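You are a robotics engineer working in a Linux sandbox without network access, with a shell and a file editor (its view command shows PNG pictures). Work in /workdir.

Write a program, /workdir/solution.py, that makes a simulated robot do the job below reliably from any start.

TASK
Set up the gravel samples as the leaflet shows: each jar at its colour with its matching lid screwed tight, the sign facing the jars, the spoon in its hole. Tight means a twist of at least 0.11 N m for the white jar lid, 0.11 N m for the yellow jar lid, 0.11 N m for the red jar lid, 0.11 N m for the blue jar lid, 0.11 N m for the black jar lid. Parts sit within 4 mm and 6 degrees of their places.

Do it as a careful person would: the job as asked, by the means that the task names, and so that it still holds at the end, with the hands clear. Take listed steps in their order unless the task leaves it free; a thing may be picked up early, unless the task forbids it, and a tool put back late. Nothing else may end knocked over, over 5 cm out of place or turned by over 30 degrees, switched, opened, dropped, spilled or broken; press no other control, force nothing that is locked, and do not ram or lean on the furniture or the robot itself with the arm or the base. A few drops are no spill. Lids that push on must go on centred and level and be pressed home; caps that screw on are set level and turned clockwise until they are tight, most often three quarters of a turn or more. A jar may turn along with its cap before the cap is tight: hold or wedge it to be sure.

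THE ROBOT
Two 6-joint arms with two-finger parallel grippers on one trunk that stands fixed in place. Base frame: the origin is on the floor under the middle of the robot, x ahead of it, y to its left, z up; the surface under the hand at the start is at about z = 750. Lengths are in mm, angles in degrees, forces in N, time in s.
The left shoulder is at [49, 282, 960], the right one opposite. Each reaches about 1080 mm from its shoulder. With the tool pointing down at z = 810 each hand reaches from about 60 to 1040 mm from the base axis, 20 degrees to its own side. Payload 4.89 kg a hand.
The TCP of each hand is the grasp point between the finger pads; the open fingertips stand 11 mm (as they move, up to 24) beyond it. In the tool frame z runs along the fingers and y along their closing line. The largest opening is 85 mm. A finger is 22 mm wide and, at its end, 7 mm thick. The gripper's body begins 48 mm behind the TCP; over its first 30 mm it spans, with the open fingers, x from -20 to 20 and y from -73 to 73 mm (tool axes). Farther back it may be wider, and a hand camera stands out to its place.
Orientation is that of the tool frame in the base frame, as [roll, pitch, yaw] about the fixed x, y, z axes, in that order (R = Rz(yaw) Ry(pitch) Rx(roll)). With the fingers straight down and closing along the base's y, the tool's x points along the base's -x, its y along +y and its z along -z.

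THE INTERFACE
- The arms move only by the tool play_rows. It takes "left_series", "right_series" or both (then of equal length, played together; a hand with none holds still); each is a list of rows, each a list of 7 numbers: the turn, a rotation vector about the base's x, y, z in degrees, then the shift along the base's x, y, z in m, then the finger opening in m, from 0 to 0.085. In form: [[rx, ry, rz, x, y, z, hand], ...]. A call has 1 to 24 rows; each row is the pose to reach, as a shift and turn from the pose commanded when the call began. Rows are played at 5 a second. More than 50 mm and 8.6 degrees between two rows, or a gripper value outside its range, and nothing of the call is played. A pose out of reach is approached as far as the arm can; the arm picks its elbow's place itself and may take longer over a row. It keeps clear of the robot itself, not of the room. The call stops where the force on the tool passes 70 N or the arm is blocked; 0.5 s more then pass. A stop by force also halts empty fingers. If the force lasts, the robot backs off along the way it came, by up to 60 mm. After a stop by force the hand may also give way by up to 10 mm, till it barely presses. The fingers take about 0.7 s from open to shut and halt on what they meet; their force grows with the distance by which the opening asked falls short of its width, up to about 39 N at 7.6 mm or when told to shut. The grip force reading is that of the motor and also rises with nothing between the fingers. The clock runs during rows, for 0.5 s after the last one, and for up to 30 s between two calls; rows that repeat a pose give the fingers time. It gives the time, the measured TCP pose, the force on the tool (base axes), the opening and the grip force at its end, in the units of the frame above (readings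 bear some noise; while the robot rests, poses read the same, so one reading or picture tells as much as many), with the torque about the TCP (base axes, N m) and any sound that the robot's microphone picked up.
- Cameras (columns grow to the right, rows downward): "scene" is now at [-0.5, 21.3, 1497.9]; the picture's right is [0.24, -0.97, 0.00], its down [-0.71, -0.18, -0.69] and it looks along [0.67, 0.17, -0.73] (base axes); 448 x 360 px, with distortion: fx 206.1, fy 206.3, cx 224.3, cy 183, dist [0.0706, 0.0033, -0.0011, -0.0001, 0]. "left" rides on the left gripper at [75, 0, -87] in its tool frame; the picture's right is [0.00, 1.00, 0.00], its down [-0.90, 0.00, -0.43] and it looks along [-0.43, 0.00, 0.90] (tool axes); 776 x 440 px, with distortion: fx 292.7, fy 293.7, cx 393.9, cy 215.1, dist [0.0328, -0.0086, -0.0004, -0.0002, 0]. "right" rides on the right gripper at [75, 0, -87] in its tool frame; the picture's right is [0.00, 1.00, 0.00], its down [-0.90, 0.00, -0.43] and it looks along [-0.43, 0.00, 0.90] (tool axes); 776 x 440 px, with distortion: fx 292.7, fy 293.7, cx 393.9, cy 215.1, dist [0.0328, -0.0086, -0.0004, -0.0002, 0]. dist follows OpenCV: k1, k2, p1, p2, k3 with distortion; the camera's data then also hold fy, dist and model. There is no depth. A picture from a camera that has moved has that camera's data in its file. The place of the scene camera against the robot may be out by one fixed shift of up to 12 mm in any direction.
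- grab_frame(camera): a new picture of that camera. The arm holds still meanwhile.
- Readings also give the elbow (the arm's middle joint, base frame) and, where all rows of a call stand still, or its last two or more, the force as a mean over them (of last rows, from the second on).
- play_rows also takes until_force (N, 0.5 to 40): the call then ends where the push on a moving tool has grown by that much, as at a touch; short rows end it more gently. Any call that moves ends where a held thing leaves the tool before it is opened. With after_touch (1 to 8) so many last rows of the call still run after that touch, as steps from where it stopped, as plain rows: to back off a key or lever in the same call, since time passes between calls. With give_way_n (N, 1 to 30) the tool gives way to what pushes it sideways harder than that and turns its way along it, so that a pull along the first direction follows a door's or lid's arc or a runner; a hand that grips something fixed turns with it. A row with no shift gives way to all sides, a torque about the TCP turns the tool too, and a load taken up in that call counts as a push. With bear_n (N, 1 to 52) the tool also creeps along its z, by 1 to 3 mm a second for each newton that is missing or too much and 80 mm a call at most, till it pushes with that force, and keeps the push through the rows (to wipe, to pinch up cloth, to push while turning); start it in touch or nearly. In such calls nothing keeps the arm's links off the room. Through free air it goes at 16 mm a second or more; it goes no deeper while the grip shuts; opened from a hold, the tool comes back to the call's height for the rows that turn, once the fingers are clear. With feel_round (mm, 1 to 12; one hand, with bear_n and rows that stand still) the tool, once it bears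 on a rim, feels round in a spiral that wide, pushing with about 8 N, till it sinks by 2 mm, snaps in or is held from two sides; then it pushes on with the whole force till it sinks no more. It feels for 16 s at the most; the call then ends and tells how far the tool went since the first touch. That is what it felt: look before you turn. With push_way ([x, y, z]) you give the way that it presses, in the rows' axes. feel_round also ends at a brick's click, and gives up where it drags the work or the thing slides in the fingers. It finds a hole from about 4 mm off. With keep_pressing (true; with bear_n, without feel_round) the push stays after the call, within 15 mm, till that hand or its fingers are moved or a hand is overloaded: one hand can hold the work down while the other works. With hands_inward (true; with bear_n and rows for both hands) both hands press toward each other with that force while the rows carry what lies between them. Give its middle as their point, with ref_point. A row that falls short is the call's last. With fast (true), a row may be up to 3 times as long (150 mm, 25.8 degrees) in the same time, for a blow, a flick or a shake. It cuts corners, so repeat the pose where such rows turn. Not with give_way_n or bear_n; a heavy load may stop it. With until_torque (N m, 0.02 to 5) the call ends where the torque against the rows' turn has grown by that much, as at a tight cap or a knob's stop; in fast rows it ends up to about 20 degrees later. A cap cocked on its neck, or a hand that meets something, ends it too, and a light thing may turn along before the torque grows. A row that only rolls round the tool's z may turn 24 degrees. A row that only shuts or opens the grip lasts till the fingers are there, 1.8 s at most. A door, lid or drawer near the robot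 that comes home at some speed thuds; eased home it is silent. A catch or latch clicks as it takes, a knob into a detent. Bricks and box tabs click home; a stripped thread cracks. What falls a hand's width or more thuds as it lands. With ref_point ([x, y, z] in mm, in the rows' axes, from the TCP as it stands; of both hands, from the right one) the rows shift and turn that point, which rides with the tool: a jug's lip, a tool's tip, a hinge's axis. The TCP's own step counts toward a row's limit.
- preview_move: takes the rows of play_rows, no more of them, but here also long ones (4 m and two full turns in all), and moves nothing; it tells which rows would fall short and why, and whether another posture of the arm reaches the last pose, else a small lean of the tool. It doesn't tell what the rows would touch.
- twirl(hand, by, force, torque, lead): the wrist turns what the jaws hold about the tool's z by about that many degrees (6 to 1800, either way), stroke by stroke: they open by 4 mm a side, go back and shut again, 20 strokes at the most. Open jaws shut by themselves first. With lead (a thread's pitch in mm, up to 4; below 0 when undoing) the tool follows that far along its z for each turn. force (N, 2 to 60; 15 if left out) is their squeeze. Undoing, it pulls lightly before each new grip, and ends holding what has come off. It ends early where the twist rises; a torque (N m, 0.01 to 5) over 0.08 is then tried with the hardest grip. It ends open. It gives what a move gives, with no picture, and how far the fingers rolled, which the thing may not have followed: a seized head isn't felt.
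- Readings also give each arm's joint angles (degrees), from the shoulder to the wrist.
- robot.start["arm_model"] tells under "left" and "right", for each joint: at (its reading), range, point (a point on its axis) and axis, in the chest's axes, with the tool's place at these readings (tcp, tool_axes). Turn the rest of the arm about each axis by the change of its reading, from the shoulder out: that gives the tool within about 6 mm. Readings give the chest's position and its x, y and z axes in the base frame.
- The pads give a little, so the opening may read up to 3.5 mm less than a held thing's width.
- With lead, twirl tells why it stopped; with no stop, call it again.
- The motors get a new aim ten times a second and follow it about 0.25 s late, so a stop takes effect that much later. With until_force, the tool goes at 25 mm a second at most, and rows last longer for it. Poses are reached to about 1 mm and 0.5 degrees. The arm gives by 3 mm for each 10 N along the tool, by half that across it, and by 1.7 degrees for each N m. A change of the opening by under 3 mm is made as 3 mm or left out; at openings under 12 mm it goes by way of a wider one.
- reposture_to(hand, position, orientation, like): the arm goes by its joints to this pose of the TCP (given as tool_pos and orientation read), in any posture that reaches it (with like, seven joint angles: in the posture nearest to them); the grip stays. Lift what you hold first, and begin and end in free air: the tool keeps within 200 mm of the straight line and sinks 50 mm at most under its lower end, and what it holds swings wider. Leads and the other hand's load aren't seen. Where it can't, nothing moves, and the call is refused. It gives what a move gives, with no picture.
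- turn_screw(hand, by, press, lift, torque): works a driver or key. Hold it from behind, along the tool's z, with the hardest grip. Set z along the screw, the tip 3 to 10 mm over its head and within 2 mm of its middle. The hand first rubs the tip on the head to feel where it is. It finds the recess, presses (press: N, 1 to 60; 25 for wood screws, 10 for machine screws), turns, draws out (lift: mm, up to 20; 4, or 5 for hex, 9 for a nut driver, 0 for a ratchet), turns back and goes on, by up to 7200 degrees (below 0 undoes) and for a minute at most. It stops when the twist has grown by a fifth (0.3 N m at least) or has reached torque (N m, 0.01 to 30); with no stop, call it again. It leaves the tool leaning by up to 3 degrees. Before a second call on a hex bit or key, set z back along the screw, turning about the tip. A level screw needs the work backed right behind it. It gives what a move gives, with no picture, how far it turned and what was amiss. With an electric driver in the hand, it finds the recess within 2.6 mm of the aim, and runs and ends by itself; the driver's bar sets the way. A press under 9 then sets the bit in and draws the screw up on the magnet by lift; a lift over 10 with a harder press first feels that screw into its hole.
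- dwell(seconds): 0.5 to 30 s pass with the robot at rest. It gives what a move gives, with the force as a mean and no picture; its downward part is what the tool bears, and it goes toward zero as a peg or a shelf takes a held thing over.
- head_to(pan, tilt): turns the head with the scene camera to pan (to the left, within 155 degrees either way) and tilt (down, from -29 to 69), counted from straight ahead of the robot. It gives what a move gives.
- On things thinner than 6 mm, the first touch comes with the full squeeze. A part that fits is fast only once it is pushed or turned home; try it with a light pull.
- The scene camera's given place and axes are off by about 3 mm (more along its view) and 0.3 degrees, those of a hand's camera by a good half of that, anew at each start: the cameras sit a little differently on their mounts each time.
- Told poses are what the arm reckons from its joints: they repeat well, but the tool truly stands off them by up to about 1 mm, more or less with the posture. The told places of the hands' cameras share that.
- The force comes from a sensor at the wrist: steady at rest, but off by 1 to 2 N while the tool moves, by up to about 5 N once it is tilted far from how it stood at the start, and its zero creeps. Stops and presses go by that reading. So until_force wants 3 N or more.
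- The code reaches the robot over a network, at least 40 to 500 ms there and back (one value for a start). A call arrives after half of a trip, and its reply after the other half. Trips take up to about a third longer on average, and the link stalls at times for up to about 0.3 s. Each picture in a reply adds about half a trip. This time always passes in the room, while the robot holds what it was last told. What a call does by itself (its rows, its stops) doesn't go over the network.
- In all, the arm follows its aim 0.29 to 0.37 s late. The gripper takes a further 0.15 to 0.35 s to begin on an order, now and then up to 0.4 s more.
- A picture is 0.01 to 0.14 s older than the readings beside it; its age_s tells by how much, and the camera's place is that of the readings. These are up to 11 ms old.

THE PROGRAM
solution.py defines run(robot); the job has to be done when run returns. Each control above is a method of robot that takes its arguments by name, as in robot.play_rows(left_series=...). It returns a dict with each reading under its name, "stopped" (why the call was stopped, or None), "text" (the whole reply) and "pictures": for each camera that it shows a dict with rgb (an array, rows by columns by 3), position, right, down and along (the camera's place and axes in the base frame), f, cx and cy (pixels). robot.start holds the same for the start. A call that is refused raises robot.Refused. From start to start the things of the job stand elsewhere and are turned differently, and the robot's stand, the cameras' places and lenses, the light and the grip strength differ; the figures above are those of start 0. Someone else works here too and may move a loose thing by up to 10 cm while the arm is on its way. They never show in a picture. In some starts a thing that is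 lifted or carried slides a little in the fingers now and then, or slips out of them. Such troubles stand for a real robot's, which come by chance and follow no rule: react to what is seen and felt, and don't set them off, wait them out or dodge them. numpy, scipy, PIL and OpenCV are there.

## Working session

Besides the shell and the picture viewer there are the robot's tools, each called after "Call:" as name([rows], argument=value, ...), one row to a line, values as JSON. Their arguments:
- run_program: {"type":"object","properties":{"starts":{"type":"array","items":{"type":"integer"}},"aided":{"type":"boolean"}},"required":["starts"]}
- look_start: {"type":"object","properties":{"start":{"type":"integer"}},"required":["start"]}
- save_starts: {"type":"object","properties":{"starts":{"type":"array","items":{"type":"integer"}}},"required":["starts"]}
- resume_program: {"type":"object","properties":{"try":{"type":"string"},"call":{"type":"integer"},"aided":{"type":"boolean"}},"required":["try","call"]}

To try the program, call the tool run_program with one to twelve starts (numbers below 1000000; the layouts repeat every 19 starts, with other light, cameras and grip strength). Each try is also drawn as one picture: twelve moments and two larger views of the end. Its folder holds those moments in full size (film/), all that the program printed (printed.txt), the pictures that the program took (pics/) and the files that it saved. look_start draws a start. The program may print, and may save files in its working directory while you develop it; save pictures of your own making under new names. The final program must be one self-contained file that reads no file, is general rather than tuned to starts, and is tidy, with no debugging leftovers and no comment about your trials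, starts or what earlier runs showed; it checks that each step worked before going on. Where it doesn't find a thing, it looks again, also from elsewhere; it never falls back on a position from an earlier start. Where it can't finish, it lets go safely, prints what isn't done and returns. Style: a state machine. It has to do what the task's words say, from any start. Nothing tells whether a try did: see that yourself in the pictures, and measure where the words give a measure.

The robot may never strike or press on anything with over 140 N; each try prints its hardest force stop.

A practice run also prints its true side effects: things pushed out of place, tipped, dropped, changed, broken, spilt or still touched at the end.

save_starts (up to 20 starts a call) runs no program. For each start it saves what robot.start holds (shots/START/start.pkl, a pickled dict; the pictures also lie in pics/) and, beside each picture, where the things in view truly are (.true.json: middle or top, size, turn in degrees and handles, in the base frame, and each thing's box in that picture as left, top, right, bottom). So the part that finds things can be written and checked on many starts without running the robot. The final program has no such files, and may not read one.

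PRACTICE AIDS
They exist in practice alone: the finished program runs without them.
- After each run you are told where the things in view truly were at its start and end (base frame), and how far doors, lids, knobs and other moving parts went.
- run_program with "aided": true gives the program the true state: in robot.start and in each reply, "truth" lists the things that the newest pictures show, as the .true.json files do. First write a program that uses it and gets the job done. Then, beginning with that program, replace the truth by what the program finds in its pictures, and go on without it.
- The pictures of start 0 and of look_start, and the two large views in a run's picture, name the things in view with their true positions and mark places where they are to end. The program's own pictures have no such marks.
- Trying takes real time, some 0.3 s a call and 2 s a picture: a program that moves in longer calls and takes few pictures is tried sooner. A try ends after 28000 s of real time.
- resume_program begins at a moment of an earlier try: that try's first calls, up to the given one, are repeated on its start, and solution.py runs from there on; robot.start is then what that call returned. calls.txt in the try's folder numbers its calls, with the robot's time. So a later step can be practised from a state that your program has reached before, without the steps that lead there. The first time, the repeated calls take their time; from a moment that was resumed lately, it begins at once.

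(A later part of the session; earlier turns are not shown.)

Call:
run_program(starts=[89,90,91,92,93,94,95,96,97,98,99,100], aided=false)

```text
start 89: the program ran to its end; ended at 699 s after 349 calls; force stops 0; side effects: none; picture: runs/044_start89/film.png
truly, at the start (base frame, mm): wooden sample stand middle [842.0, 118.0, 764.0], turned 149.0 degrees; white gravel jar middle [877.0, 297.0, 789.0], turned -93.0 degrees; yellow gravel jar middle [762.0, 440.0, 789.0], turned -93.0 degrees; red gravel jar middle [819.0, 369.0, 789.0], turned -93.0 degrees; blue gravel jar middle [753.0, 305.0, 789.0], turned -93.0 degrees; black gravel jar middle [885.0, 433.0, 789.0], turned -93.0 degrees; gravel sign middle [895.0, -120.0, 816.0], turned -92.0 degrees; green sample spoon middle [884.0, -221.0, 806.0], turned -92.0 degrees; white jar lid middle [745.0, -133.0, 761.0], turned -92.0 degrees; yellow jar lid middle [742.0, -201.0, 761.0], turned -92.0 degrees; red jar lid middle [811.0, -171.0, 761.0], turned -92.0 degrees; blue jar lid middle [814.0, -96.0, 761.0], turned -92.0 degrees; black jar lid middle [748.0, -66.0, 761.0], turned -92.0 degrees; lid tray middle [813.0, -136.0, 760.0], turned -92.0 degrees; jar tray middle [819.0, 369.0, 756.0], turned -93.0 degrees
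truly, at the end (base frame, mm): wooden sample stand middle [727.0, 119.0, 764.0], turned -89.0 degrees; white gravel jar middle [722.0, 215.0, 793.0], turned -95.0 degrees; yellow gravel jar middle [720.0, 167.0, 793.0], turned -94.0 degrees; red gravel jar middle [722.0, 120.0, 793.0], turned -97.0 degrees; blue gravel jar middle [721.0, 71.0, 793.0], turned -93.0 degrees; black gravel jar middle [723.0, 24.0, 793.0], turned -97.0 degrees; gravel sign middle [757.0, 120.0, 820.0], turned -89.0 degrees; green sample spoon middle [761.0, 12.0, 810.0], turned -90.0 degrees; white jar lid middle [722.0, 215.0, 825.0], turned 106.0 degrees; yellow jar lid middle [720.0, 167.0, 825.0], turned -174.0 degrees; red jar lid middle [722.0, 120.0, 825.0], turned -176.0 degrees; blue jar lid middle [721.0, 71.0, 825.0], turned -173.0 degrees; black jar lid middle [723.0, 24.0, 825.0], turned 163.0 degrees; jar tray middle [819.0, 369.0, 756.0], turned -93.0 degrees
truly, parts that move: on/off key slides from 0 (shut) to 2 (open) mm: -0 at the start, -0 to -0 on the way, -0 at the end; tare key slides from 0 (shut) to 2 (open) mm: -0 at the start, -0 to -0 on the way, -0 at the end
All parts are in place.

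start 90: the program ran to its end; ended at 704 s after 367 calls; force stops 0; side effects: none; picture: runs/044_start90/film.png
truly, at the start (base frame, mm): wooden sample stand middle [845.0, 151.0, 764.0], turned 16.0 degrees; white gravel jar middle [858.0, 355.0, 789.0], turned -90.0 degrees; yellow gravel jar middle [733.0, 490.0, 789.0], turned -90.0 degrees; red gravel jar middle [796.0, 422.0, 789.0], turned -90.0 degrees; blue gravel jar middle [734.0, 354.0, 789.0], turned -90.0 degrees; black gravel jar middle [857.0, 491.0, 789.0], turned -90.0 degrees; gravel sign middle [901.0, -100.0, 816.0], turned -90.0 degrees; green sample spoon middle [895.0, -202.0, 806.0], turned -90.0 degrees; white jar lid middle [752.0, -120.0, 761.0], turned -90.0 degrees; yellow jar lid middle [752.0, -188.0, 761.0], turned -90.0 degrees; red jar lid middle [820.0, -155.0, 761.0], turned -90.0 degrees; blue jar lid middle [820.0, -80.0, 761.0], turned -90.0 degrees; black jar lid middle [752.0, -52.0, 761.0], turned -90.0 degrees; lid tray middle [820.0, -120.0, 760.0], turned -90.0 degrees
truly, at the end (base frame, mm): wooden sample stand middle [723.0, 133.0, 764.0], turned -90.0 degrees; white gravel jar middle [718.0, 230.0, 793.0], turned -96.0 degrees; yellow gravel jar middle [718.0, 182.0, 793.0], turned -94.0 degrees; red gravel jar middle [717.0, 134.0, 793.0], turned -95.0 degrees; blue gravel jar middle [718.0, 87.0, 793.0], turned -102.0 degrees; black gravel jar middle [715.0, 38.0, 793.0], turned -97.0 degrees; gravel sign middle [755.0, 134.0, 820.0], turned -90.0 degrees; green sample spoon middle [754.0, 26.0, 810.0], turned -90.0 degrees; white jar lid middle [718.0, 230.0, 825.0], turned 144.0 degrees; yellow jar lid middle [718.0,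 182.0, 825.0], turned 166.0 degrees; red jar lid middle [717.0, 134.0, 825.0], turned -176.0 degrees; blue jar lid middle [718.0, 87.0, 825.0], turned 178.0 degrees; black jar lid middle [715.0, 38.0, 825.0], turned 163.0 degrees; jar tray middle [796.0, 422.0, 756.0], turned -90.0 degrees
truly, parts that move: on/off key slides from 0 (shut) to 2 (open) mm: -0 at the start, -0 to -0 on the way, -0 at the end; tare key slides from 0 (shut) to 2 (open) mm: -0 at the start, -0 to -0 on the way, -0 at the end
All parts are in place.

start 91: the program ran to its end; ended at 818 s after 399 calls; force stops 0; side effects: none; picture: runs/044_start91/film.png
truly, at the start (base frame, mm): wooden sample stand middle [754.0, 26.0, 764.0], turned 2.0 degrees; white gravel jar middle [777.0, 203.0, 789.0], turned -98.0 degrees; yellow gravel jar middle [672.0, 354.0, 789.0], turned -98.0 degrees; red gravel jar middle [724.0, 279.0, 789.0], turned -98.0 degrees; blue gravel jar middle [654.0, 219.0, 789.0], turned -98.0 degrees; black gravel jar middle [795.0, 338.0, 789.0], turned -98.0 degrees; gravel sign middle [785.0, -185.0, 816.0], turned -93.0 degrees; green sample spoon middle [772.0, -286.0, 806.0], turned -93.0 degrees; white jar lid middle [634.0, -196.0, 761.0], turned -93.0 degrees; yellow jar lid middle [630.0, -264.0, 761.0], turned -93.0 degrees; red jar lid middle [700.0, -235.0, 761.0], turned -93.0 degrees; blue jar lid middle [705.0, -160.0, 761.0], turned -93.0 degrees; black jar lid middle [639.0, -128.0, 761.0], turned -93.0 degrees; jar tray middle [724.0, 279.0, 756.0], turned -98.0 degrees; lid tray middle [702.0, -200.0, 760.0], turned -93.0 degrees
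truly, at the end (base frame, mm): wooden sample stand middle [775.0, 43.0, 764.0], turned -141.0 degrees; white gravel jar middle [847.0, 108.0, 793.0], turned -149.0 degrees; yellow gravel jar middle [808.0, 79.0, 793.0], turned -148.0 degrees; red gravel jar middle [771.0, 48.0, 793.0], turned -143.0 degrees; blue gravel jar middle [735.0, 18.0, 793.0], turned -146.0 degrees; black gravel jar middle [698.0, -12.0, 793.0], turned -147.0 degrees; gravel sign middle [798.0, 17.0, 821.0], turned -141.0 degrees; green sample spoon middle [712.0, -51.0, 810.0], turned -141.0 degrees; white jar lid middle [847.0, 108.0, 825.0], turned 112.0 degrees; yellow jar lid middle [808.0, 79.0, 825.0], turned -148.0 degrees; red jar lid middle [771.0, 48.0, 825.0], turned 177.0 degrees; blue jar lid middle [735.0, 18.0, 825.0], turned 133.0 degrees; black jar lid middle [698.0, -12.0, 825.0], turned 113.0 degrees; jar tray middle [724.0, 279.0, 756.0], turned -98.0 degrees; lid tray middle [700.0, -200.0, 760.0], turned -93.0 degrees; tare key middle [894.0, -365.0, 777.0], slid to -0.0 (shut 0.0, open 2.0)
truly, parts that move: on/off key slides from 0 (shut) to 2 (open) mm: -0 at the start, -0 to -0 on the way, -0 at the end; tare key slides from 0 (shut) to 2 (open) mm: -0 at the start, -0 to -0 on the way, -0 at the end
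arrange (stand): the stand doesn't show
All parts are in place.

start 92: the program ran to its end; ended at 837 s after 374 calls; force stops 0; side effects: none; picture: runs/044_start92/film.png
truly, at the start (base frame, mm): wooden sample stand middle [785.0, 71.0, 764.0], turned 91.0 degrees; white gravel jar middle [771.0, 260.0, 789.0], turned -88.0 degrees; yellow gravel jar middle [643.0, 392.0, 789.0], turned -88.0 degrees; red gravel jar middle [707.0, 326.0, 789.0], turned -88.0 degrees; blue gravel jar middle [647.0, 256.0, 789.0], turned -88.0 degrees; black gravel jar middle [767.0, 396.0, 789.0], turned -88.0 degrees; gravel sign middle [736.0, -213.0, 816.0], turned -90.0 degrees; green sample spoon middle [730.0, -315.0, 806.0], turned -90.0 degrees; white jar lid middle [586.0, -233.0, 761.0], turned -90.0 degrees; yellow jar lid middle [586.0, -301.0, 761.0], turned -90.0 degrees; red jar lid middle [654.0, -268.0, 761.0], turned -90.0 degrees; blue jar lid middle [654.0, -193.0, 761.0], turned -90.0 degrees; black jar lid middle [586.0, -165.0, 761.0], turned -90.0 degrees; lid tray middle [654.0, -233.0, 760.0], turned -90.0 degrees; tare key middle [844.0, -365.0, 777.0], slid to -0.0 (shut 0.0, open 2.0); on/off key middle [853.0, -337.0, 777.0], slid to -0.0 (shut 0.0, open 2.0)
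truly, at the end (base frame, mm): wooden sample stand middle [571.0, 19.0, 764.0], turned -90.0 degrees; white gravel jar middle [565.0, 115.0, 793.0], turned -97.0 degrees; yellow gravel jar middle [566.0, 68.0, 793.0], turned -95.0 degrees; red gravel jar middle [566.0, 20.0, 793.0], turned -102.0 degrees; blue gravel jar middle [565.0, -28.0, 793.0], turned -98.0 degrees; black gravel jar middle [565.0, -77.0, 793.0], turned -97.0 degrees; gravel sign middle [603.0, 19.0, 820.0], turned -90.0 degrees; green sample spoon middle [602.0, -89.0, 810.0], turned -91.0 degrees; white jar lid middle [565.0, 115.0, 825.0], turned -177.0 degrees; yellow jar lid middle [566.0, 68.0, 825.0], turned 175.0 degrees; red jar lid middle [566.0, 20.0, 825.0], turned 175.0 degrees; blue jar lid middle [565.0, -28.0, 825.0], turned -177.0 degrees; black jar lid middle [565.0, -77.0, 825.0], turned 163.0 degrees; jar tray middle [707.0, 326.0, 756.0], turned -88.0 degrees; lid tray middle [653.0, -233.0, 760.0], turned -90.0 degrees; tare key middle [844.0, -365.0, 777.0], slid to -0.0 (shut 0.0, open 2.0)
truly, parts that move: tare key slides from 0 (shut) to 2 (open) mm: -0 at the start, -0 to -0 on the way, -0 at the end; on/off key slides from 0 (shut) to 2 (open) mm: -0 at the start, -0 to -0 on the way, -0 at the end; tape roll turns from 0 (shut) to 360 (open) degrees: 0 at the start, 0 to 0 on the way, 0 at the end
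All parts are in place.

start 93: the program ran to its end; ended at 755 s after 368 calls; force stops 0; side effects: none; picture: runs/044_start93/film.png
truly, at the start (base frame, mm): wooden sample stand middle [758.0, -58.0, 764.0], turned 143.0 degrees; white gravel jar middle [780.0, 145.0, 789.0], turned -95.0 degrees; yellow gravel jar middle [667.0, 291.0, 789.0], turned -95.0 degrees; red gravel jar middle [724.0, 218.0, 789.0], turned -95.0 degrees; blue gravel jar middle [656.0, 155.0, 789.0], turned -95.0 degrees; black gravel jar middle [791.0, 280.0, 789.0], turned -95.0 degrees; gravel sign middle [782.0, -321.0, 816.0], turned -89.0 degrees; green sample spoon middle [778.0, -423.0, 806.0], turned -89.0 degrees; white jar lid middle [633.0, -344.0, 761.0], turned -89.0 degrees; yellow jar lid middle [634.0, -412.0, 761.0], turned -89.0 degrees; red jar lid middle [702.0, -378.0, 761.0], turned -89.0 degrees; blue jar lid middle [701.0, -303.0, 761.0], turned -89.0 degrees; black jar lid middle [632.0, -276.0, 761.0], turned -89.0 degrees; lid tray middle [701.0, -343.0, 760.0], turned -89.0 degrees; jar tray middle [724.0, 218.0, 756.0], turned -95.0 degrees; tare key middle [894.0, -465.0, 777.0], slid to -0.0 (shut 0.0, open 2.0)
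truly, at the end (base frame, mm): wooden sample stand middle [626.0, -97.0, 764.0], turned -90.0 degrees; white gravel jar middle [620.0, 0.0, 793.0], turned -99.0 degrees; yellow gravel jar middle [620.0, -48.0, 793.0], turned -99.0 degrees; red gravel jar middle [621.0, -96.0, 793.0], turned -103.0 degrees; blue gravel jar middle [620.0, -144.0, 793.0], turned -98.0 degrees; black gravel jar middle [620.0, -192.0, 793.0], turned -99.0 degrees; gravel sign middle [660.0, -97.0, 821.0], turned -90.0 degrees; green sample spoon middle [657.0, -205.0, 810.0], turned -90.0 degrees; white jar lid middle [620.0, 0.0, 825.0], turned 162.0 degrees; yellow jar lid middle [620.0, -48.0, 825.0], turned -180.0 degrees; red jar lid middle [621.0, -96.0, 825.0], turned -177.0 degrees; blue jar lid middle [620.0, -144.0, 825.0], turned -179.0 degrees; black jar lid middle [620.0, -192.0, 825.0], turned 161.0 degrees; lid tray middle [701.0, -343.0, 760.0], turned -89.0 degrees; jar tray middle [724.0, 218.0, 756.0], turned -95.0 degrees; tare key middle [894.0, -465.0, 777.0], slid to -0.0 (shut 0.0, open 2.0)
truly, parts that move: tare key slides from 0 (shut) to 2 (open) mm: -0 at the start, -0 to -0 on the way, -0 at the end; on/off key slides from 0 (shut) to 2 (open) mm: -0 at the start, -0 to -0 on the way, -0 at the end; tape roll turns from 0 (shut) to 360 (open) degrees: 0 at the start, 0 to 0 on the way, 0 at the end; right near flap turns from 90 (shut) to 0 (open) degrees: 0.1 at the start, 0.1 to 0.1 on the way, 0.1 at the end
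All parts are in place.

start 94: the program ran to its end; ended at 890 s after 376 calls; force stops 0; side effects: none; picture: runs/044_start94/film.png
truly, at the start (base frame, mm): wooden sample stand middle [881.0, -67.0, 764.0], turned -81.0 degrees; white gravel jar middle [822.0, 146.0, 789.0], turned -87.0 degrees; yellow gravel jar middle [691.0, 276.0, 789.0], turned -87.0 degrees; red gravel jar middle [757.0, 211.0, 789.0], turned -87.0 degrees; blue gravel jar middle [698.0, 140.0, 789.0], turned -87.0 degrees; black gravel jar middle [815.0, 282.0, 789.0], turned -87.0 degrees; gravel sign middle [836.0, -307.0, 816.0], turned -91.0 degrees; green sample spoon middle [829.0, -409.0, 806.0], turned -91.0 degrees; white jar lid middle [687.0, -325.0, 761.0], turned -91.0 degrees; yellow jar lid middle [686.0, -393.0, 761.0], turned -91.0 degrees; red jar lid middle [754.0, -361.0, 761.0], turned -91.0 degrees; blue jar lid middle [755.0, -286.0, 761.0], turned -91.0 degrees; black jar lid middle [687.0, -257.0, 761.0], turned -91.0 degrees; jar tray middle [757.0, 211.0, 756.0], turned -87.0 degrees; lid tray middle [755.0, -326.0, 760.0], turned -91.0 degrees
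truly, at the end (base frame, mm): wooden sample stand middle [672.0, -71.0, 764.0], turned -90.0 degrees; white gravel jar middle [666.0, 26.0, 793.0], turned -95.0 degrees; yellow gravel jar middle [666.0, -22.0, 793.0], turned -97.0 degrees; red gravel jar middle [667.0, -70.0, 793.0], turned -106.0 degrees; blue gravel jar middle [666.0, -118.0, 793.0], turned -97.0 degrees; black gravel jar middle [666.0, -166.0, 793.0], turned -94.0 degrees; gravel sign middle [702.0, -70.0, 821.0], turned -90.0 degrees; green sample spoon middle [703.0, -180.0, 810.0], turned -91.0 degrees; white jar lid middle [666.0, 26.0, 825.0], turned -176.0 degrees; yellow jar lid middle [666.0, -22.0, 825.0], turned -176.0 degrees; red jar lid middle [667.0, -70.0, 825.0], turned 175.0 degrees; blue jar lid middle [666.0, -118.0, 825.0], turned -173.0 degrees; black jar lid middle [666.0, -166.0, 825.0], turned 157.0 degrees; lid tray middle [754.0, -326.0, 760.0], turned -91.0 degrees; jar tray middle [756.0, 211.0, 756.0], turned -87.0 degrees
truly, parts that move: on/off key slides from 0 (shut) to 2 (open) mm: -0 at the start, -0 to -0 on the way, -0 at the end; tare key slides from 0 (shut) to 2 (open) mm: -0 at the start, -0 to -0 on the way, -0 at the end
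carry (red jar): the left hand was stopped: stopped in row 4 (left hand): the held thing left the tool; the commanded pose is now the measured one
All parts are in place.

start 95: the program ran to its end; ended at 834 s after 348 calls; force stops 0; side effects: none; picture: runs/044_start95/film.png
truly, at the start (base frame, mm): wooden sample stand middle [695.0, 45.0, 764.0], turned -4.0 degrees; white gravel jar middle [728.0, 270.0, 789.0], turned -85.0 degrees; yellow gravel jar middle [592.0, 394.0, 789.0], turned -85.0 degrees; red gravel jar middle [660.0, 332.0, 789.0], turned -85.0 degrees; blue gravel jar middle [605.0, 258.0, 789.0], turned -85.0 degrees; black gravel jar middle [715.0, 405.0, 789.0], turned -85.0 degrees; gravel sign middle [751.0, -150.0, 816.0], turned -90.0 degrees; green sample spoon middle [745.0, -252.0, 806.0], turned -90.0 degrees; white jar lid middle [602.0, -170.0, 761.0], turned -90.0 degrees; yellow jar lid middle [602.0, -238.0, 761.0], turned -90.0 degrees; red jar lid middle [670.0, -205.0, 761.0], turned -90.0 degrees; blue jar lid middle [670.0, -130.0, 761.0], turned -90.0 degrees; black jar lid middle [602.0, -102.0, 761.0], turned -90.0 degrees; tare key middle [844.0, -315.0, 777.0], slid to -0.0 (shut 0.0, open 2.0); on/off key middle [853.0, -287.0, 777.0], slid to -0.0 (shut 0.0, open 2.0); jar tray middle [660.0, 332.0, 756.0], turned -85.0 degrees
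truly, at the end (base frame, mm): wooden sample stand middle [668.0, 85.0, 764.0], turned -87.0 degrees; white gravel jar middle [658.0, 181.0, 793.0], turned -89.0 degrees; yellow gravel jar middle [661.0, 133.0, 793.0], turned -93.0 degrees; red gravel jar middle [663.0, 85.0, 793.0], turned -91.0 degrees; blue gravel jar middle [664.0, 38.0, 793.0], turned -97.0 degrees; black gravel jar middle [667.0, -10.0, 793.0], turned -89.0 degrees; gravel sign middle [700.0, 87.0, 820.0], turned -87.0 degrees; green sample spoon middle [706.0, -21.0, 810.0], turned -88.0 degrees; white jar lid middle [658.0, 181.0, 825.0], turned -169.0 degrees; yellow jar lid middle [661.0, 133.0, 825.0], turned -173.0 degrees; red jar lid middle [663.0, 85.0, 825.0], turned -170.0 degrees; blue jar lid middle [664.0, 38.0, 825.0], turned -177.0 degrees; black jar lid middle [667.0, -10.0, 825.0], turned 170.0 degrees; jar tray middle [660.0, 332.0, 756.0], turned -85.0 degrees; lid tray middle [668.0, -170.0, 760.0], turned -90.0 degrees; tare key middle [844.0, -315.0, 777.0], slid to -0.0 (shut 0.0, open 2.0)
truly, parts that move: tare key slides from 0 (shut) to 2 (open) mm: -0 at the start, -0 to -0 on the way, -0 at the end; on/off key slides from 0 (shut) to 2 (open) mm: -0 at the start, -0 to -0 on the way, -0 at the end
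All parts are in place.

start 96: the program ran to its end; ended at 786 s after 356 calls; force stops 0; side effects: none; picture: runs/044_start96/film.png
truly, at the start (base frame, mm): wooden sample stand middle [849.0, -47.0, 764.0], turned 94.0 degrees; white gravel jar middle [878.0, 158.0, 789.0], turned -89.0 degrees; yellow gravel jar middle [752.0, 293.0, 789.0], turned -89.0 degrees; red gravel jar middle [815.0, 226.0, 789.0], turned -89.0 degrees; blue gravel jar middle [754.0, 157.0, 789.0], turned -89.0 degrees; black gravel jar middle [876.0, 294.0, 789.0], turned -89.0 degrees; gravel sign middle [888.0, -303.0, 816.0], turned -93.0 degrees; green sample spoon middle [875.0, -404.0, 806.0], turned -93.0 degrees; white jar lid middle [737.0, -314.0, 761.0], turned -93.0 degrees; yellow jar lid middle [733.0, -381.0, 761.0], turned -93.0 degrees; red jar lid middle [803.0, -353.0, 761.0], turned -93.0 degrees; blue jar lid middle [808.0, -278.0, 761.0], turned -93.0 degrees; black jar lid middle [741.0, -246.0, 761.0], turned -93.0 degrees; jar tray middle [815.0, 226.0, 756.0], turned -89.0 degrees
truly, at the end (base frame, mm): wooden sample stand middle [729.0, -62.0, 764.0], turned -92.0 degrees; white gravel jar middle [727.0, 36.0, 793.0], turned -106.0 degrees; yellow gravel jar middle [725.0, -12.0, 793.0], turned -95.0 degrees; red gravel jar middle [722.0, -61.0, 793.0], turned -95.0 degrees; blue gravel jar middle [722.0, -109.0, 793.0], turned -93.0 degrees; black gravel jar middle [721.0, -157.0, 793.0], turned -96.0 degrees; gravel sign middle [761.0, -62.0, 820.0], turned -92.0 degrees; green sample spoon middle [758.0, -170.0, 810.0], turned -92.0 degrees; white jar lid middle [727.0, 36.0, 825.0], turned 173.0 degrees;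 yellow jar lid middle [725.0, -12.0, 825.0], turned -177.0 degrees; red jar lid middle [722.0, -61.0, 825.0], turned -175.0 degrees; blue jar lid middle [722.0, -109.0, 825.0], turned 177.0 degrees; black jar lid middle [721.0, -157.0, 825.0], turned 164.0 degrees; lid tray middle [805.0, -318.0, 760.0], turned -93.0 degrees; jar tray middle [815.0, 226.0, 756.0], turned -89.0 degrees
truly, parts that move: on/off key slides from 0 (shut) to 2 (open) mm: -0 at the start, -0 to -0 on the way, -0 at the end; tare key slides from 0 (shut) to 2 (open) mm: -0 at the start, -0 to -0 on the way, -0 at the end; tape roll turns from 0 (shut) to 360 (open) degrees: 0 at the start, 0 to 0 on the way, 0 at the end
All parts are in place.

start 97: the program ran to its end; ended at 705 s after 355 calls; force stops 0; side effects: none; picture: runs/044_start97/film.png
truly, at the start (base frame, mm): wooden sample stand middle [781.0, -3.0, 764.0], turned 180.0 degrees; white gravel jar middle [839.0, 151.0, 789.0], turned -94.0 degrees; yellow gravel jar middle [723.0, 295.0, 789.0], turned -94.0 degrees; red gravel jar middle [781.0, 223.0, 789.0], turned -94.0 degrees; blue gravel jar middle [715.0, 159.0, 789.0], turned -94.0 degrees; black gravel jar middle [847.0, 287.0, 789.0], turned -94.0 degrees; gravel sign middle [833.0, -278.0, 816.0], turned -89.0 degrees; green sample spoon middle [829.0, -380.0, 806.0], turned -89.0 degrees; white jar lid middle [684.0, -301.0, 761.0], turned -89.0 degrees; yellow jar lid middle [685.0, -369.0, 761.0], turned -89.0 degrees; red jar lid middle [753.0, -334.0, 761.0], turned -89.0 degrees; blue jar lid middle [751.0, -259.0, 761.0], turned -89.0 degrees; black jar lid middle [683.0, -233.0, 761.0], turned -89.0 degrees;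 lid tray middle [752.0, -299.0, 760.0], turned -89.0 degrees; tare key middle [944.0, -415.0, 777.0], slid to -0.0 (shut 0.0, open 2.0); on/off key middle [953.0, -387.0, 777.0], slid to -0.0 (shut 0.0, open 2.0)
truly, at the end (base frame, mm): wooden sample stand middle [675.0, -46.0, 764.0], turned -90.0 degrees; white gravel jar middle [669.0, 50.0, 793.0], turned -90.0 degrees; yellow gravel jar middle [670.0, 3.0, 793.0], turned -96.0 degrees; red gravel jar middle [670.0, -46.0, 793.0], turned -94.0 degrees; blue gravel jar middle [670.0, -94.0, 793.0], turned -95.0 degrees; black gravel jar middle [671.0, -141.0, 793.0], turned -99.0 degrees; gravel sign middle [705.0, -45.0, 821.0], turned -90.0 degrees; green sample spoon middle [708.0, -154.0, 810.0], turned -90.0 degrees; white jar lid middle [669.0, 50.0, 825.0], turned -171.0 degrees; yellow jar lid middle [670.0, 3.0, 825.0], turned -177.0 degrees; red jar lid middle [670.0, -46.0, 825.0], turned -174.0 degrees; blue jar lid middle [670.0, -94.0, 825.0], turned -175.0 degrees; black jar lid middle [671.0, -141.0, 825.0], turned 161.0 degrees; lid tray middle [753.0, -299.0, 760.0], turned -89.0 degrees; jar tray middle [781.0, 223.0, 756.0], turned -94.0 degrees
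truly, parts that move: tare key slides from 0 (shut) to 2 (open) mm: -0 at the start, -0 to -0 on the way, -0 at the end; on/off key slides from 0 (shut) to 2 (open) mm: -0 at the start, -0 to -0 on the way, -0 at the end; tape roll turns from 0 (shut) to 360 (open) degrees: 0 at the start, 0 to 0 on the way, 0 at the end
All parts are in place.

start 98: the program ran to its end; ended at 796 s after 367 calls; force stops 0; side effects: none; picture: runs/044_start98/film.png
truly, at the start (base frame, mm): wooden sample stand middle [895.0, -13.0, 764.0], turned 111.0 degrees; white gravel jar middle [882.0, 202.0, 789.0], turned -90.0 degrees; yellow gravel jar middle [758.0, 338.0, 789.0], turned -90.0 degrees; red gravel jar middle [820.0, 270.0, 789.0], turned -90.0 degrees; blue gravel jar middle [758.0, 202.0, 789.0], turned -90.0 degrees; black gravel jar middle [882.0, 338.0, 789.0], turned -90.0 degrees; gravel sign middle [889.0, -260.0, 816.0], turned -93.0 degrees; green sample spoon middle [877.0, -362.0, 806.0], turned -93.0 degrees; white jar lid middle [738.0, -273.0, 761.0], turned -93.0 degrees; yellow jar lid middle [735.0, -340.0, 761.0], turned -93.0 degrees; red jar lid middle [805.0, -311.0, 761.0], turned -93.0 degrees; blue jar lid middle [808.0, -236.0, 761.0], turned -93.0 degrees; black jar lid middle [742.0, -205.0, 761.0], turned -93.0 degrees; lid tray middle [806.0, -276.0, 760.0], turned -93.0 degrees; jar tray middle [820.0, 270.0, 756.0], turned -90.0 degrees
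truly, at the end (base frame, mm): wooden sample stand middle [723.0, -16.0, 764.0], turned -90.0 degrees; white gravel jar middle [716.0, 80.0, 793.0], turned -92.0 degrees; yellow gravel jar middle [718.0, 33.0, 793.0], turned -100.0 degrees; red gravel jar middle [716.0, -15.0, 793.0], turned -95.0 degrees; blue gravel jar middle [717.0, -64.0, 793.0], turned -97.0 degrees; black gravel jar middle [717.0, -112.0, 793.0], turned -94.0 degrees; gravel sign middle [755.0, -15.0, 820.0], turned -90.0 degrees; green sample spoon middle [755.0, -125.0, 810.0], turned -91.0 degrees; white jar lid middle [716.0, 80.0, 825.0], turned -173.0 degrees; yellow jar lid middle [718.0, 33.0, 825.0], turned -177.0 degrees; red jar lid middle [716.0, -15.0, 825.0], turned -177.0 degrees; blue jar lid middle [717.0, -64.0, 825.0], turned -174.0 degrees; black jar lid middle [717.0, -112.0, 825.0], turned 165.0 degrees; lid tray middle [806.0, -276.0, 760.0], turned -93.0 degrees; jar tray middle [820.0, 270.0, 756.0], turned -90.0 degrees
truly, parts that move: on/off key slides from 0 (shut) to 2 (open) mm: -0 at the start, -0 to -0 on the way, -0 at the end; tare key slides from 0 (shut) to 2 (open) mm: -0 at the start, -0 to -0 on the way, -0 at the end; right near flap turns from 90 (shut) to 0 (open) degrees: 0.1 at the start, 0.1 to 0.1 on the way, 0.1 at the end; tape roll turns from 0 (shut) to 360 (open) degrees: 0 at the start, 0 to 0 on the way, 0 at the end
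arrange (stand): the stand doesn't show
All parts are in place.

start 99: the program ran to its end; ended at 777 s after 371 calls; force stops 0; side effects: none; picture: runs/044_start99/film.png
truly, at the start (base frame, mm): wooden sample stand middle [887.0, 109.0, 764.0], turned 120.0 degrees; white gravel jar middle [969.0, 341.0, 789.0], turned -95.0 degrees; yellow gravel jar middle [857.0, 487.0, 789.0], turned -95.0 degrees; red gravel jar middle [913.0, 414.0, 789.0], turned -95.0 degrees; blue gravel jar middle [845.0, 352.0, 789.0], turned -95.0 degrees; black gravel jar middle [981.0, 476.0, 789.0], turned -95.0 degrees; gravel sign middle [946.0, -135.0, 816.0], turned -89.0 degrees; green sample spoon middle [941.0, -238.0, 806.0], turned -89.0 degrees; white jar lid middle [797.0, -157.0, 761.0], turned -89.0 degrees; yellow jar lid middle [798.0, -225.0, 761.0], turned -89.0 degrees; red jar lid middle [866.0, -191.0, 761.0], turned -89.0 degrees; blue jar lid middle [865.0, -116.0, 761.0], turned -89.0 degrees; black jar lid middle [796.0, -89.0, 761.0], turned -89.0 degrees; lid tray middle [865.0, -156.0, 760.0], turned -89.0 degrees
truly, at the end (base frame, mm): wooden sample stand middle [774.0, 93.0, 764.0], turned -90.0 degrees; white gravel jar middle [769.0, 188.0, 793.0], turned -152.0 degrees; yellow gravel jar middle [768.0, 141.0, 793.0], turned -91.0 degrees; red gravel jar middle [768.0, 93.0, 793.0], turned -95.0 degrees; blue gravel jar middle [770.0, 46.0, 793.0], turned -95.0 degrees; black gravel jar middle [768.0, -2.0, 793.0], turned -173.0 degrees; gravel sign middle [806.0, 93.0, 820.0], turned -90.0 degrees; green sample spoon middle [807.0, -15.0, 810.0], turned -90.0 degrees; white jar lid middle [769.0, 188.0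, 825.0], turned 125.0 degrees; yellow jar lid middle [768.0, 141.0, 825.0], turned 169.0 degrees; red jar lid middle [768.0, 93.0, 825.0], turned -176.0 degrees; blue jar lid middle [770.0, 46.0, 825.0], turned -175.0 degrees; black jar lid middle [768.0, -2.0, 825.0], turned 165.0 degrees; jar tray middle [913.0, 414.0, 756.0], turned -95.0 degrees
truly, parts that move: tare key slides from 0 (shut) to 2 (open) mm: -0 at the start, -0 to -0 on the way, -0 at the end; on/off key slides from 0 (shut) to 2 (open) mm: -0 at the start, -0 to -0 on the way, -0 at the end; tape roll turns from 0 (shut) to 360 (open) degrees: 0 at the start, 0 to 0 on the way, 0 at the end; box near wall turns from 0 (shut) to 90 (open) degrees: -0 at the start, -0 to -0 on the way, -0 at the end
All parts are in place.

start 100: the program ran to its end; ended at 766 s after 379 calls; force stops 0; side effects: none; picture: runs/044_start100/film.png
truly, at the start (base frame, mm): wooden sample stand middle [782.0, -16.0, 764.0], turned 153.0 degrees; white gravel jar middle [815.0, 192.0, 789.0], turned -90.0 degrees; yellow gravel jar middle [692.0, 329.0, 789.0], turned -90.0 degrees; red gravel jar middle [753.0, 261.0, 789.0], turned -90.0 degrees; blue gravel jar middle [691.0, 193.0, 789.0], turned -90.0 degrees; black gravel jar middle [816.0, 328.0, 789.0], turned -90.0 degrees; gravel sign middle [846.0, -267.0, 816.0], turned -90.0 degrees; green sample spoon middle [839.0, -369.0, 806.0], turned -90.0 degrees; white jar lid middle [696.0, -286.0, 761.0], turned -90.0 degrees; yellow jar lid middle [696.0, -354.0, 761.0], turned -90.0 degrees; red jar lid middle [764.0, -321.0, 761.0], turned -90.0 degrees; blue jar lid middle [765.0, -246.0, 761.0], turned -90.0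 degrees; black jar lid middle [697.0, -218.0, 761.0], turned -90.0 degrees; jar tray middle [753.0, 261.0, 756.0], turned -90.0 degrees; lid tray middle [764.0, -286.0, 760.0], turned -90.0 degrees; tare key middle [944.0, -415.0, 777.0], slid to -0.0 (shut 0.0, open 2.0)
truly, at the end (base frame, mm): wooden sample stand middle [674.0, -34.0, 764.0], turned -91.0 degrees; white gravel jar middle [669.0, 63.0, 793.0], turned -93.0 degrees; yellow gravel jar middle [670.0, 15.0, 793.0], turned -98.0 degrees; red gravel jar middle [669.0, -33.0, 793.0], turned -95.0 degrees; blue gravel jar middle [669.0, -81.0, 793.0], turned -97.0 degrees; black gravel jar middle [668.0, -129.0, 793.0], turned -97.0 degrees; gravel sign middle [706.0, -33.0, 820.0], turned -91.0 degrees; green sample spoon middle [706.0, -143.0, 810.0], turned -91.0 degrees; white jar lid middle [669.0, 63.0, 825.0], turned -173.0 degrees; yellow jar lid middle [670.0, 15.0, 825.0], turned -178.0 degrees; red jar lid middle [669.0, -33.0, 825.0], turned -175.0 degrees; blue jar lid middle [669.0, -81.0, 825.0], turned -178.0 degrees; black jar lid middle [668.0, -129.0, 825.0], turned 162.0 degrees; lid tray middle [764.0, -286.0, 760.0], turned -90.0 degrees; jar tray middle [753.0, 261.0, 756.0], turned -90.0 degrees
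truly, parts that move: tare key slides from 0 (shut) to 2 (open) mm: -0 at the start, -0 to -0 on the way, -0 at the end; on/off key slides from 0 (shut) to 2 (open) mm: -0 at the start, -0 to -0 on the way, -0 at the end; tape roll turns from 0 (shut) to 360 (open) degrees: 0 at the start, 0 to 0 on the way, 0 at the end
All parts are in place.
```

```bash
cd /workdir && cmp solution.py /tmp/solution_044.py && echo same && python3 -m py_compile solution.py && wc -l solution.py && ls runs | tail -14 && ls runs/044_start94
```

```text
same
1578 solution.py
043_start23
043_start4
044_start100
044_start89
044_start90
044_start91
044_start92
044_start93
044_start94
044_start95
044_start96
044_start97
044_start98
044_start99
calls.txt
film
film.png
pics
printed.txt
solution.py
```

View /workdir/runs/044_start94/film.png

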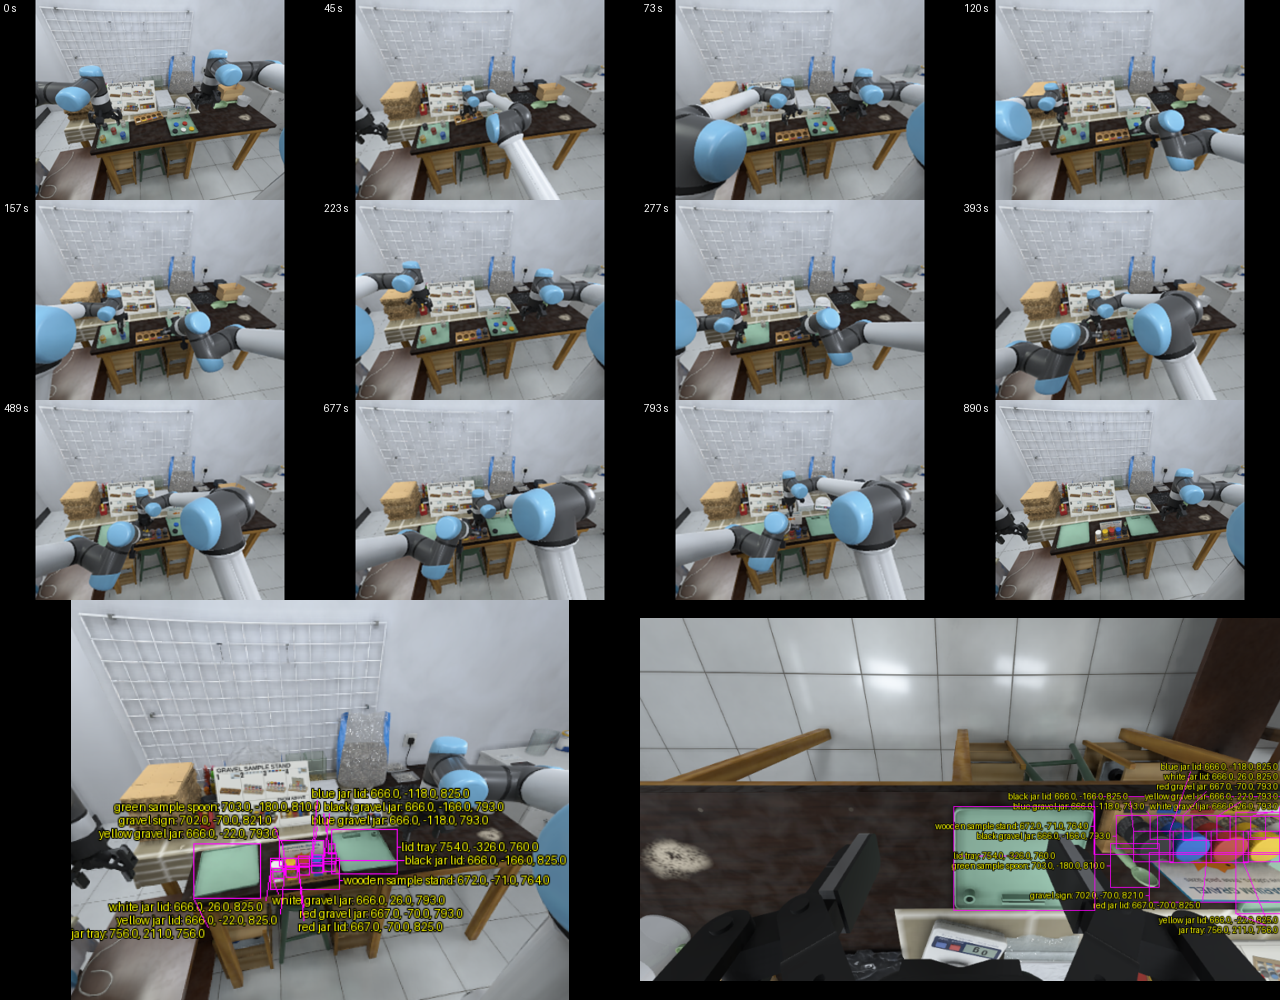

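```bash
cd /workdir && for s in 89 90 91 92 93 94 95 96 97 98 99 100; do d=runs/044_start$s; cmp -s solution.py $d/solution.py && same=same || same=DIFFERENT; echo "== $s ($same)"; tail -n 8 $d/printed.txt | cut -c1-200; done
```

```text
== 89 (same)
All parts are in place.
== 90 (same)
All parts are in place.
== 91 (same)
arrange (stand): the stand doesn't show
All parts are in place.
== 92 (same)
All parts are in place.
== 93 (same)
All parts are in place.
== 94 (same)
carry (red jar): the left hand was stopped: stopped in row 4 (left hand): the held thing left the tool; the commanded pose is now the measured one
All parts are in place.
== 95 (same)
All parts are in place.
== 96 (same)
All parts are in place.
== 97 (same)
All parts are in place.
== 98 (same)
arrange (stand): the stand doesn't show
All parts are in place.
== 99 (same)
All parts are in place.
== 100 (same)
All parts are in place.
```

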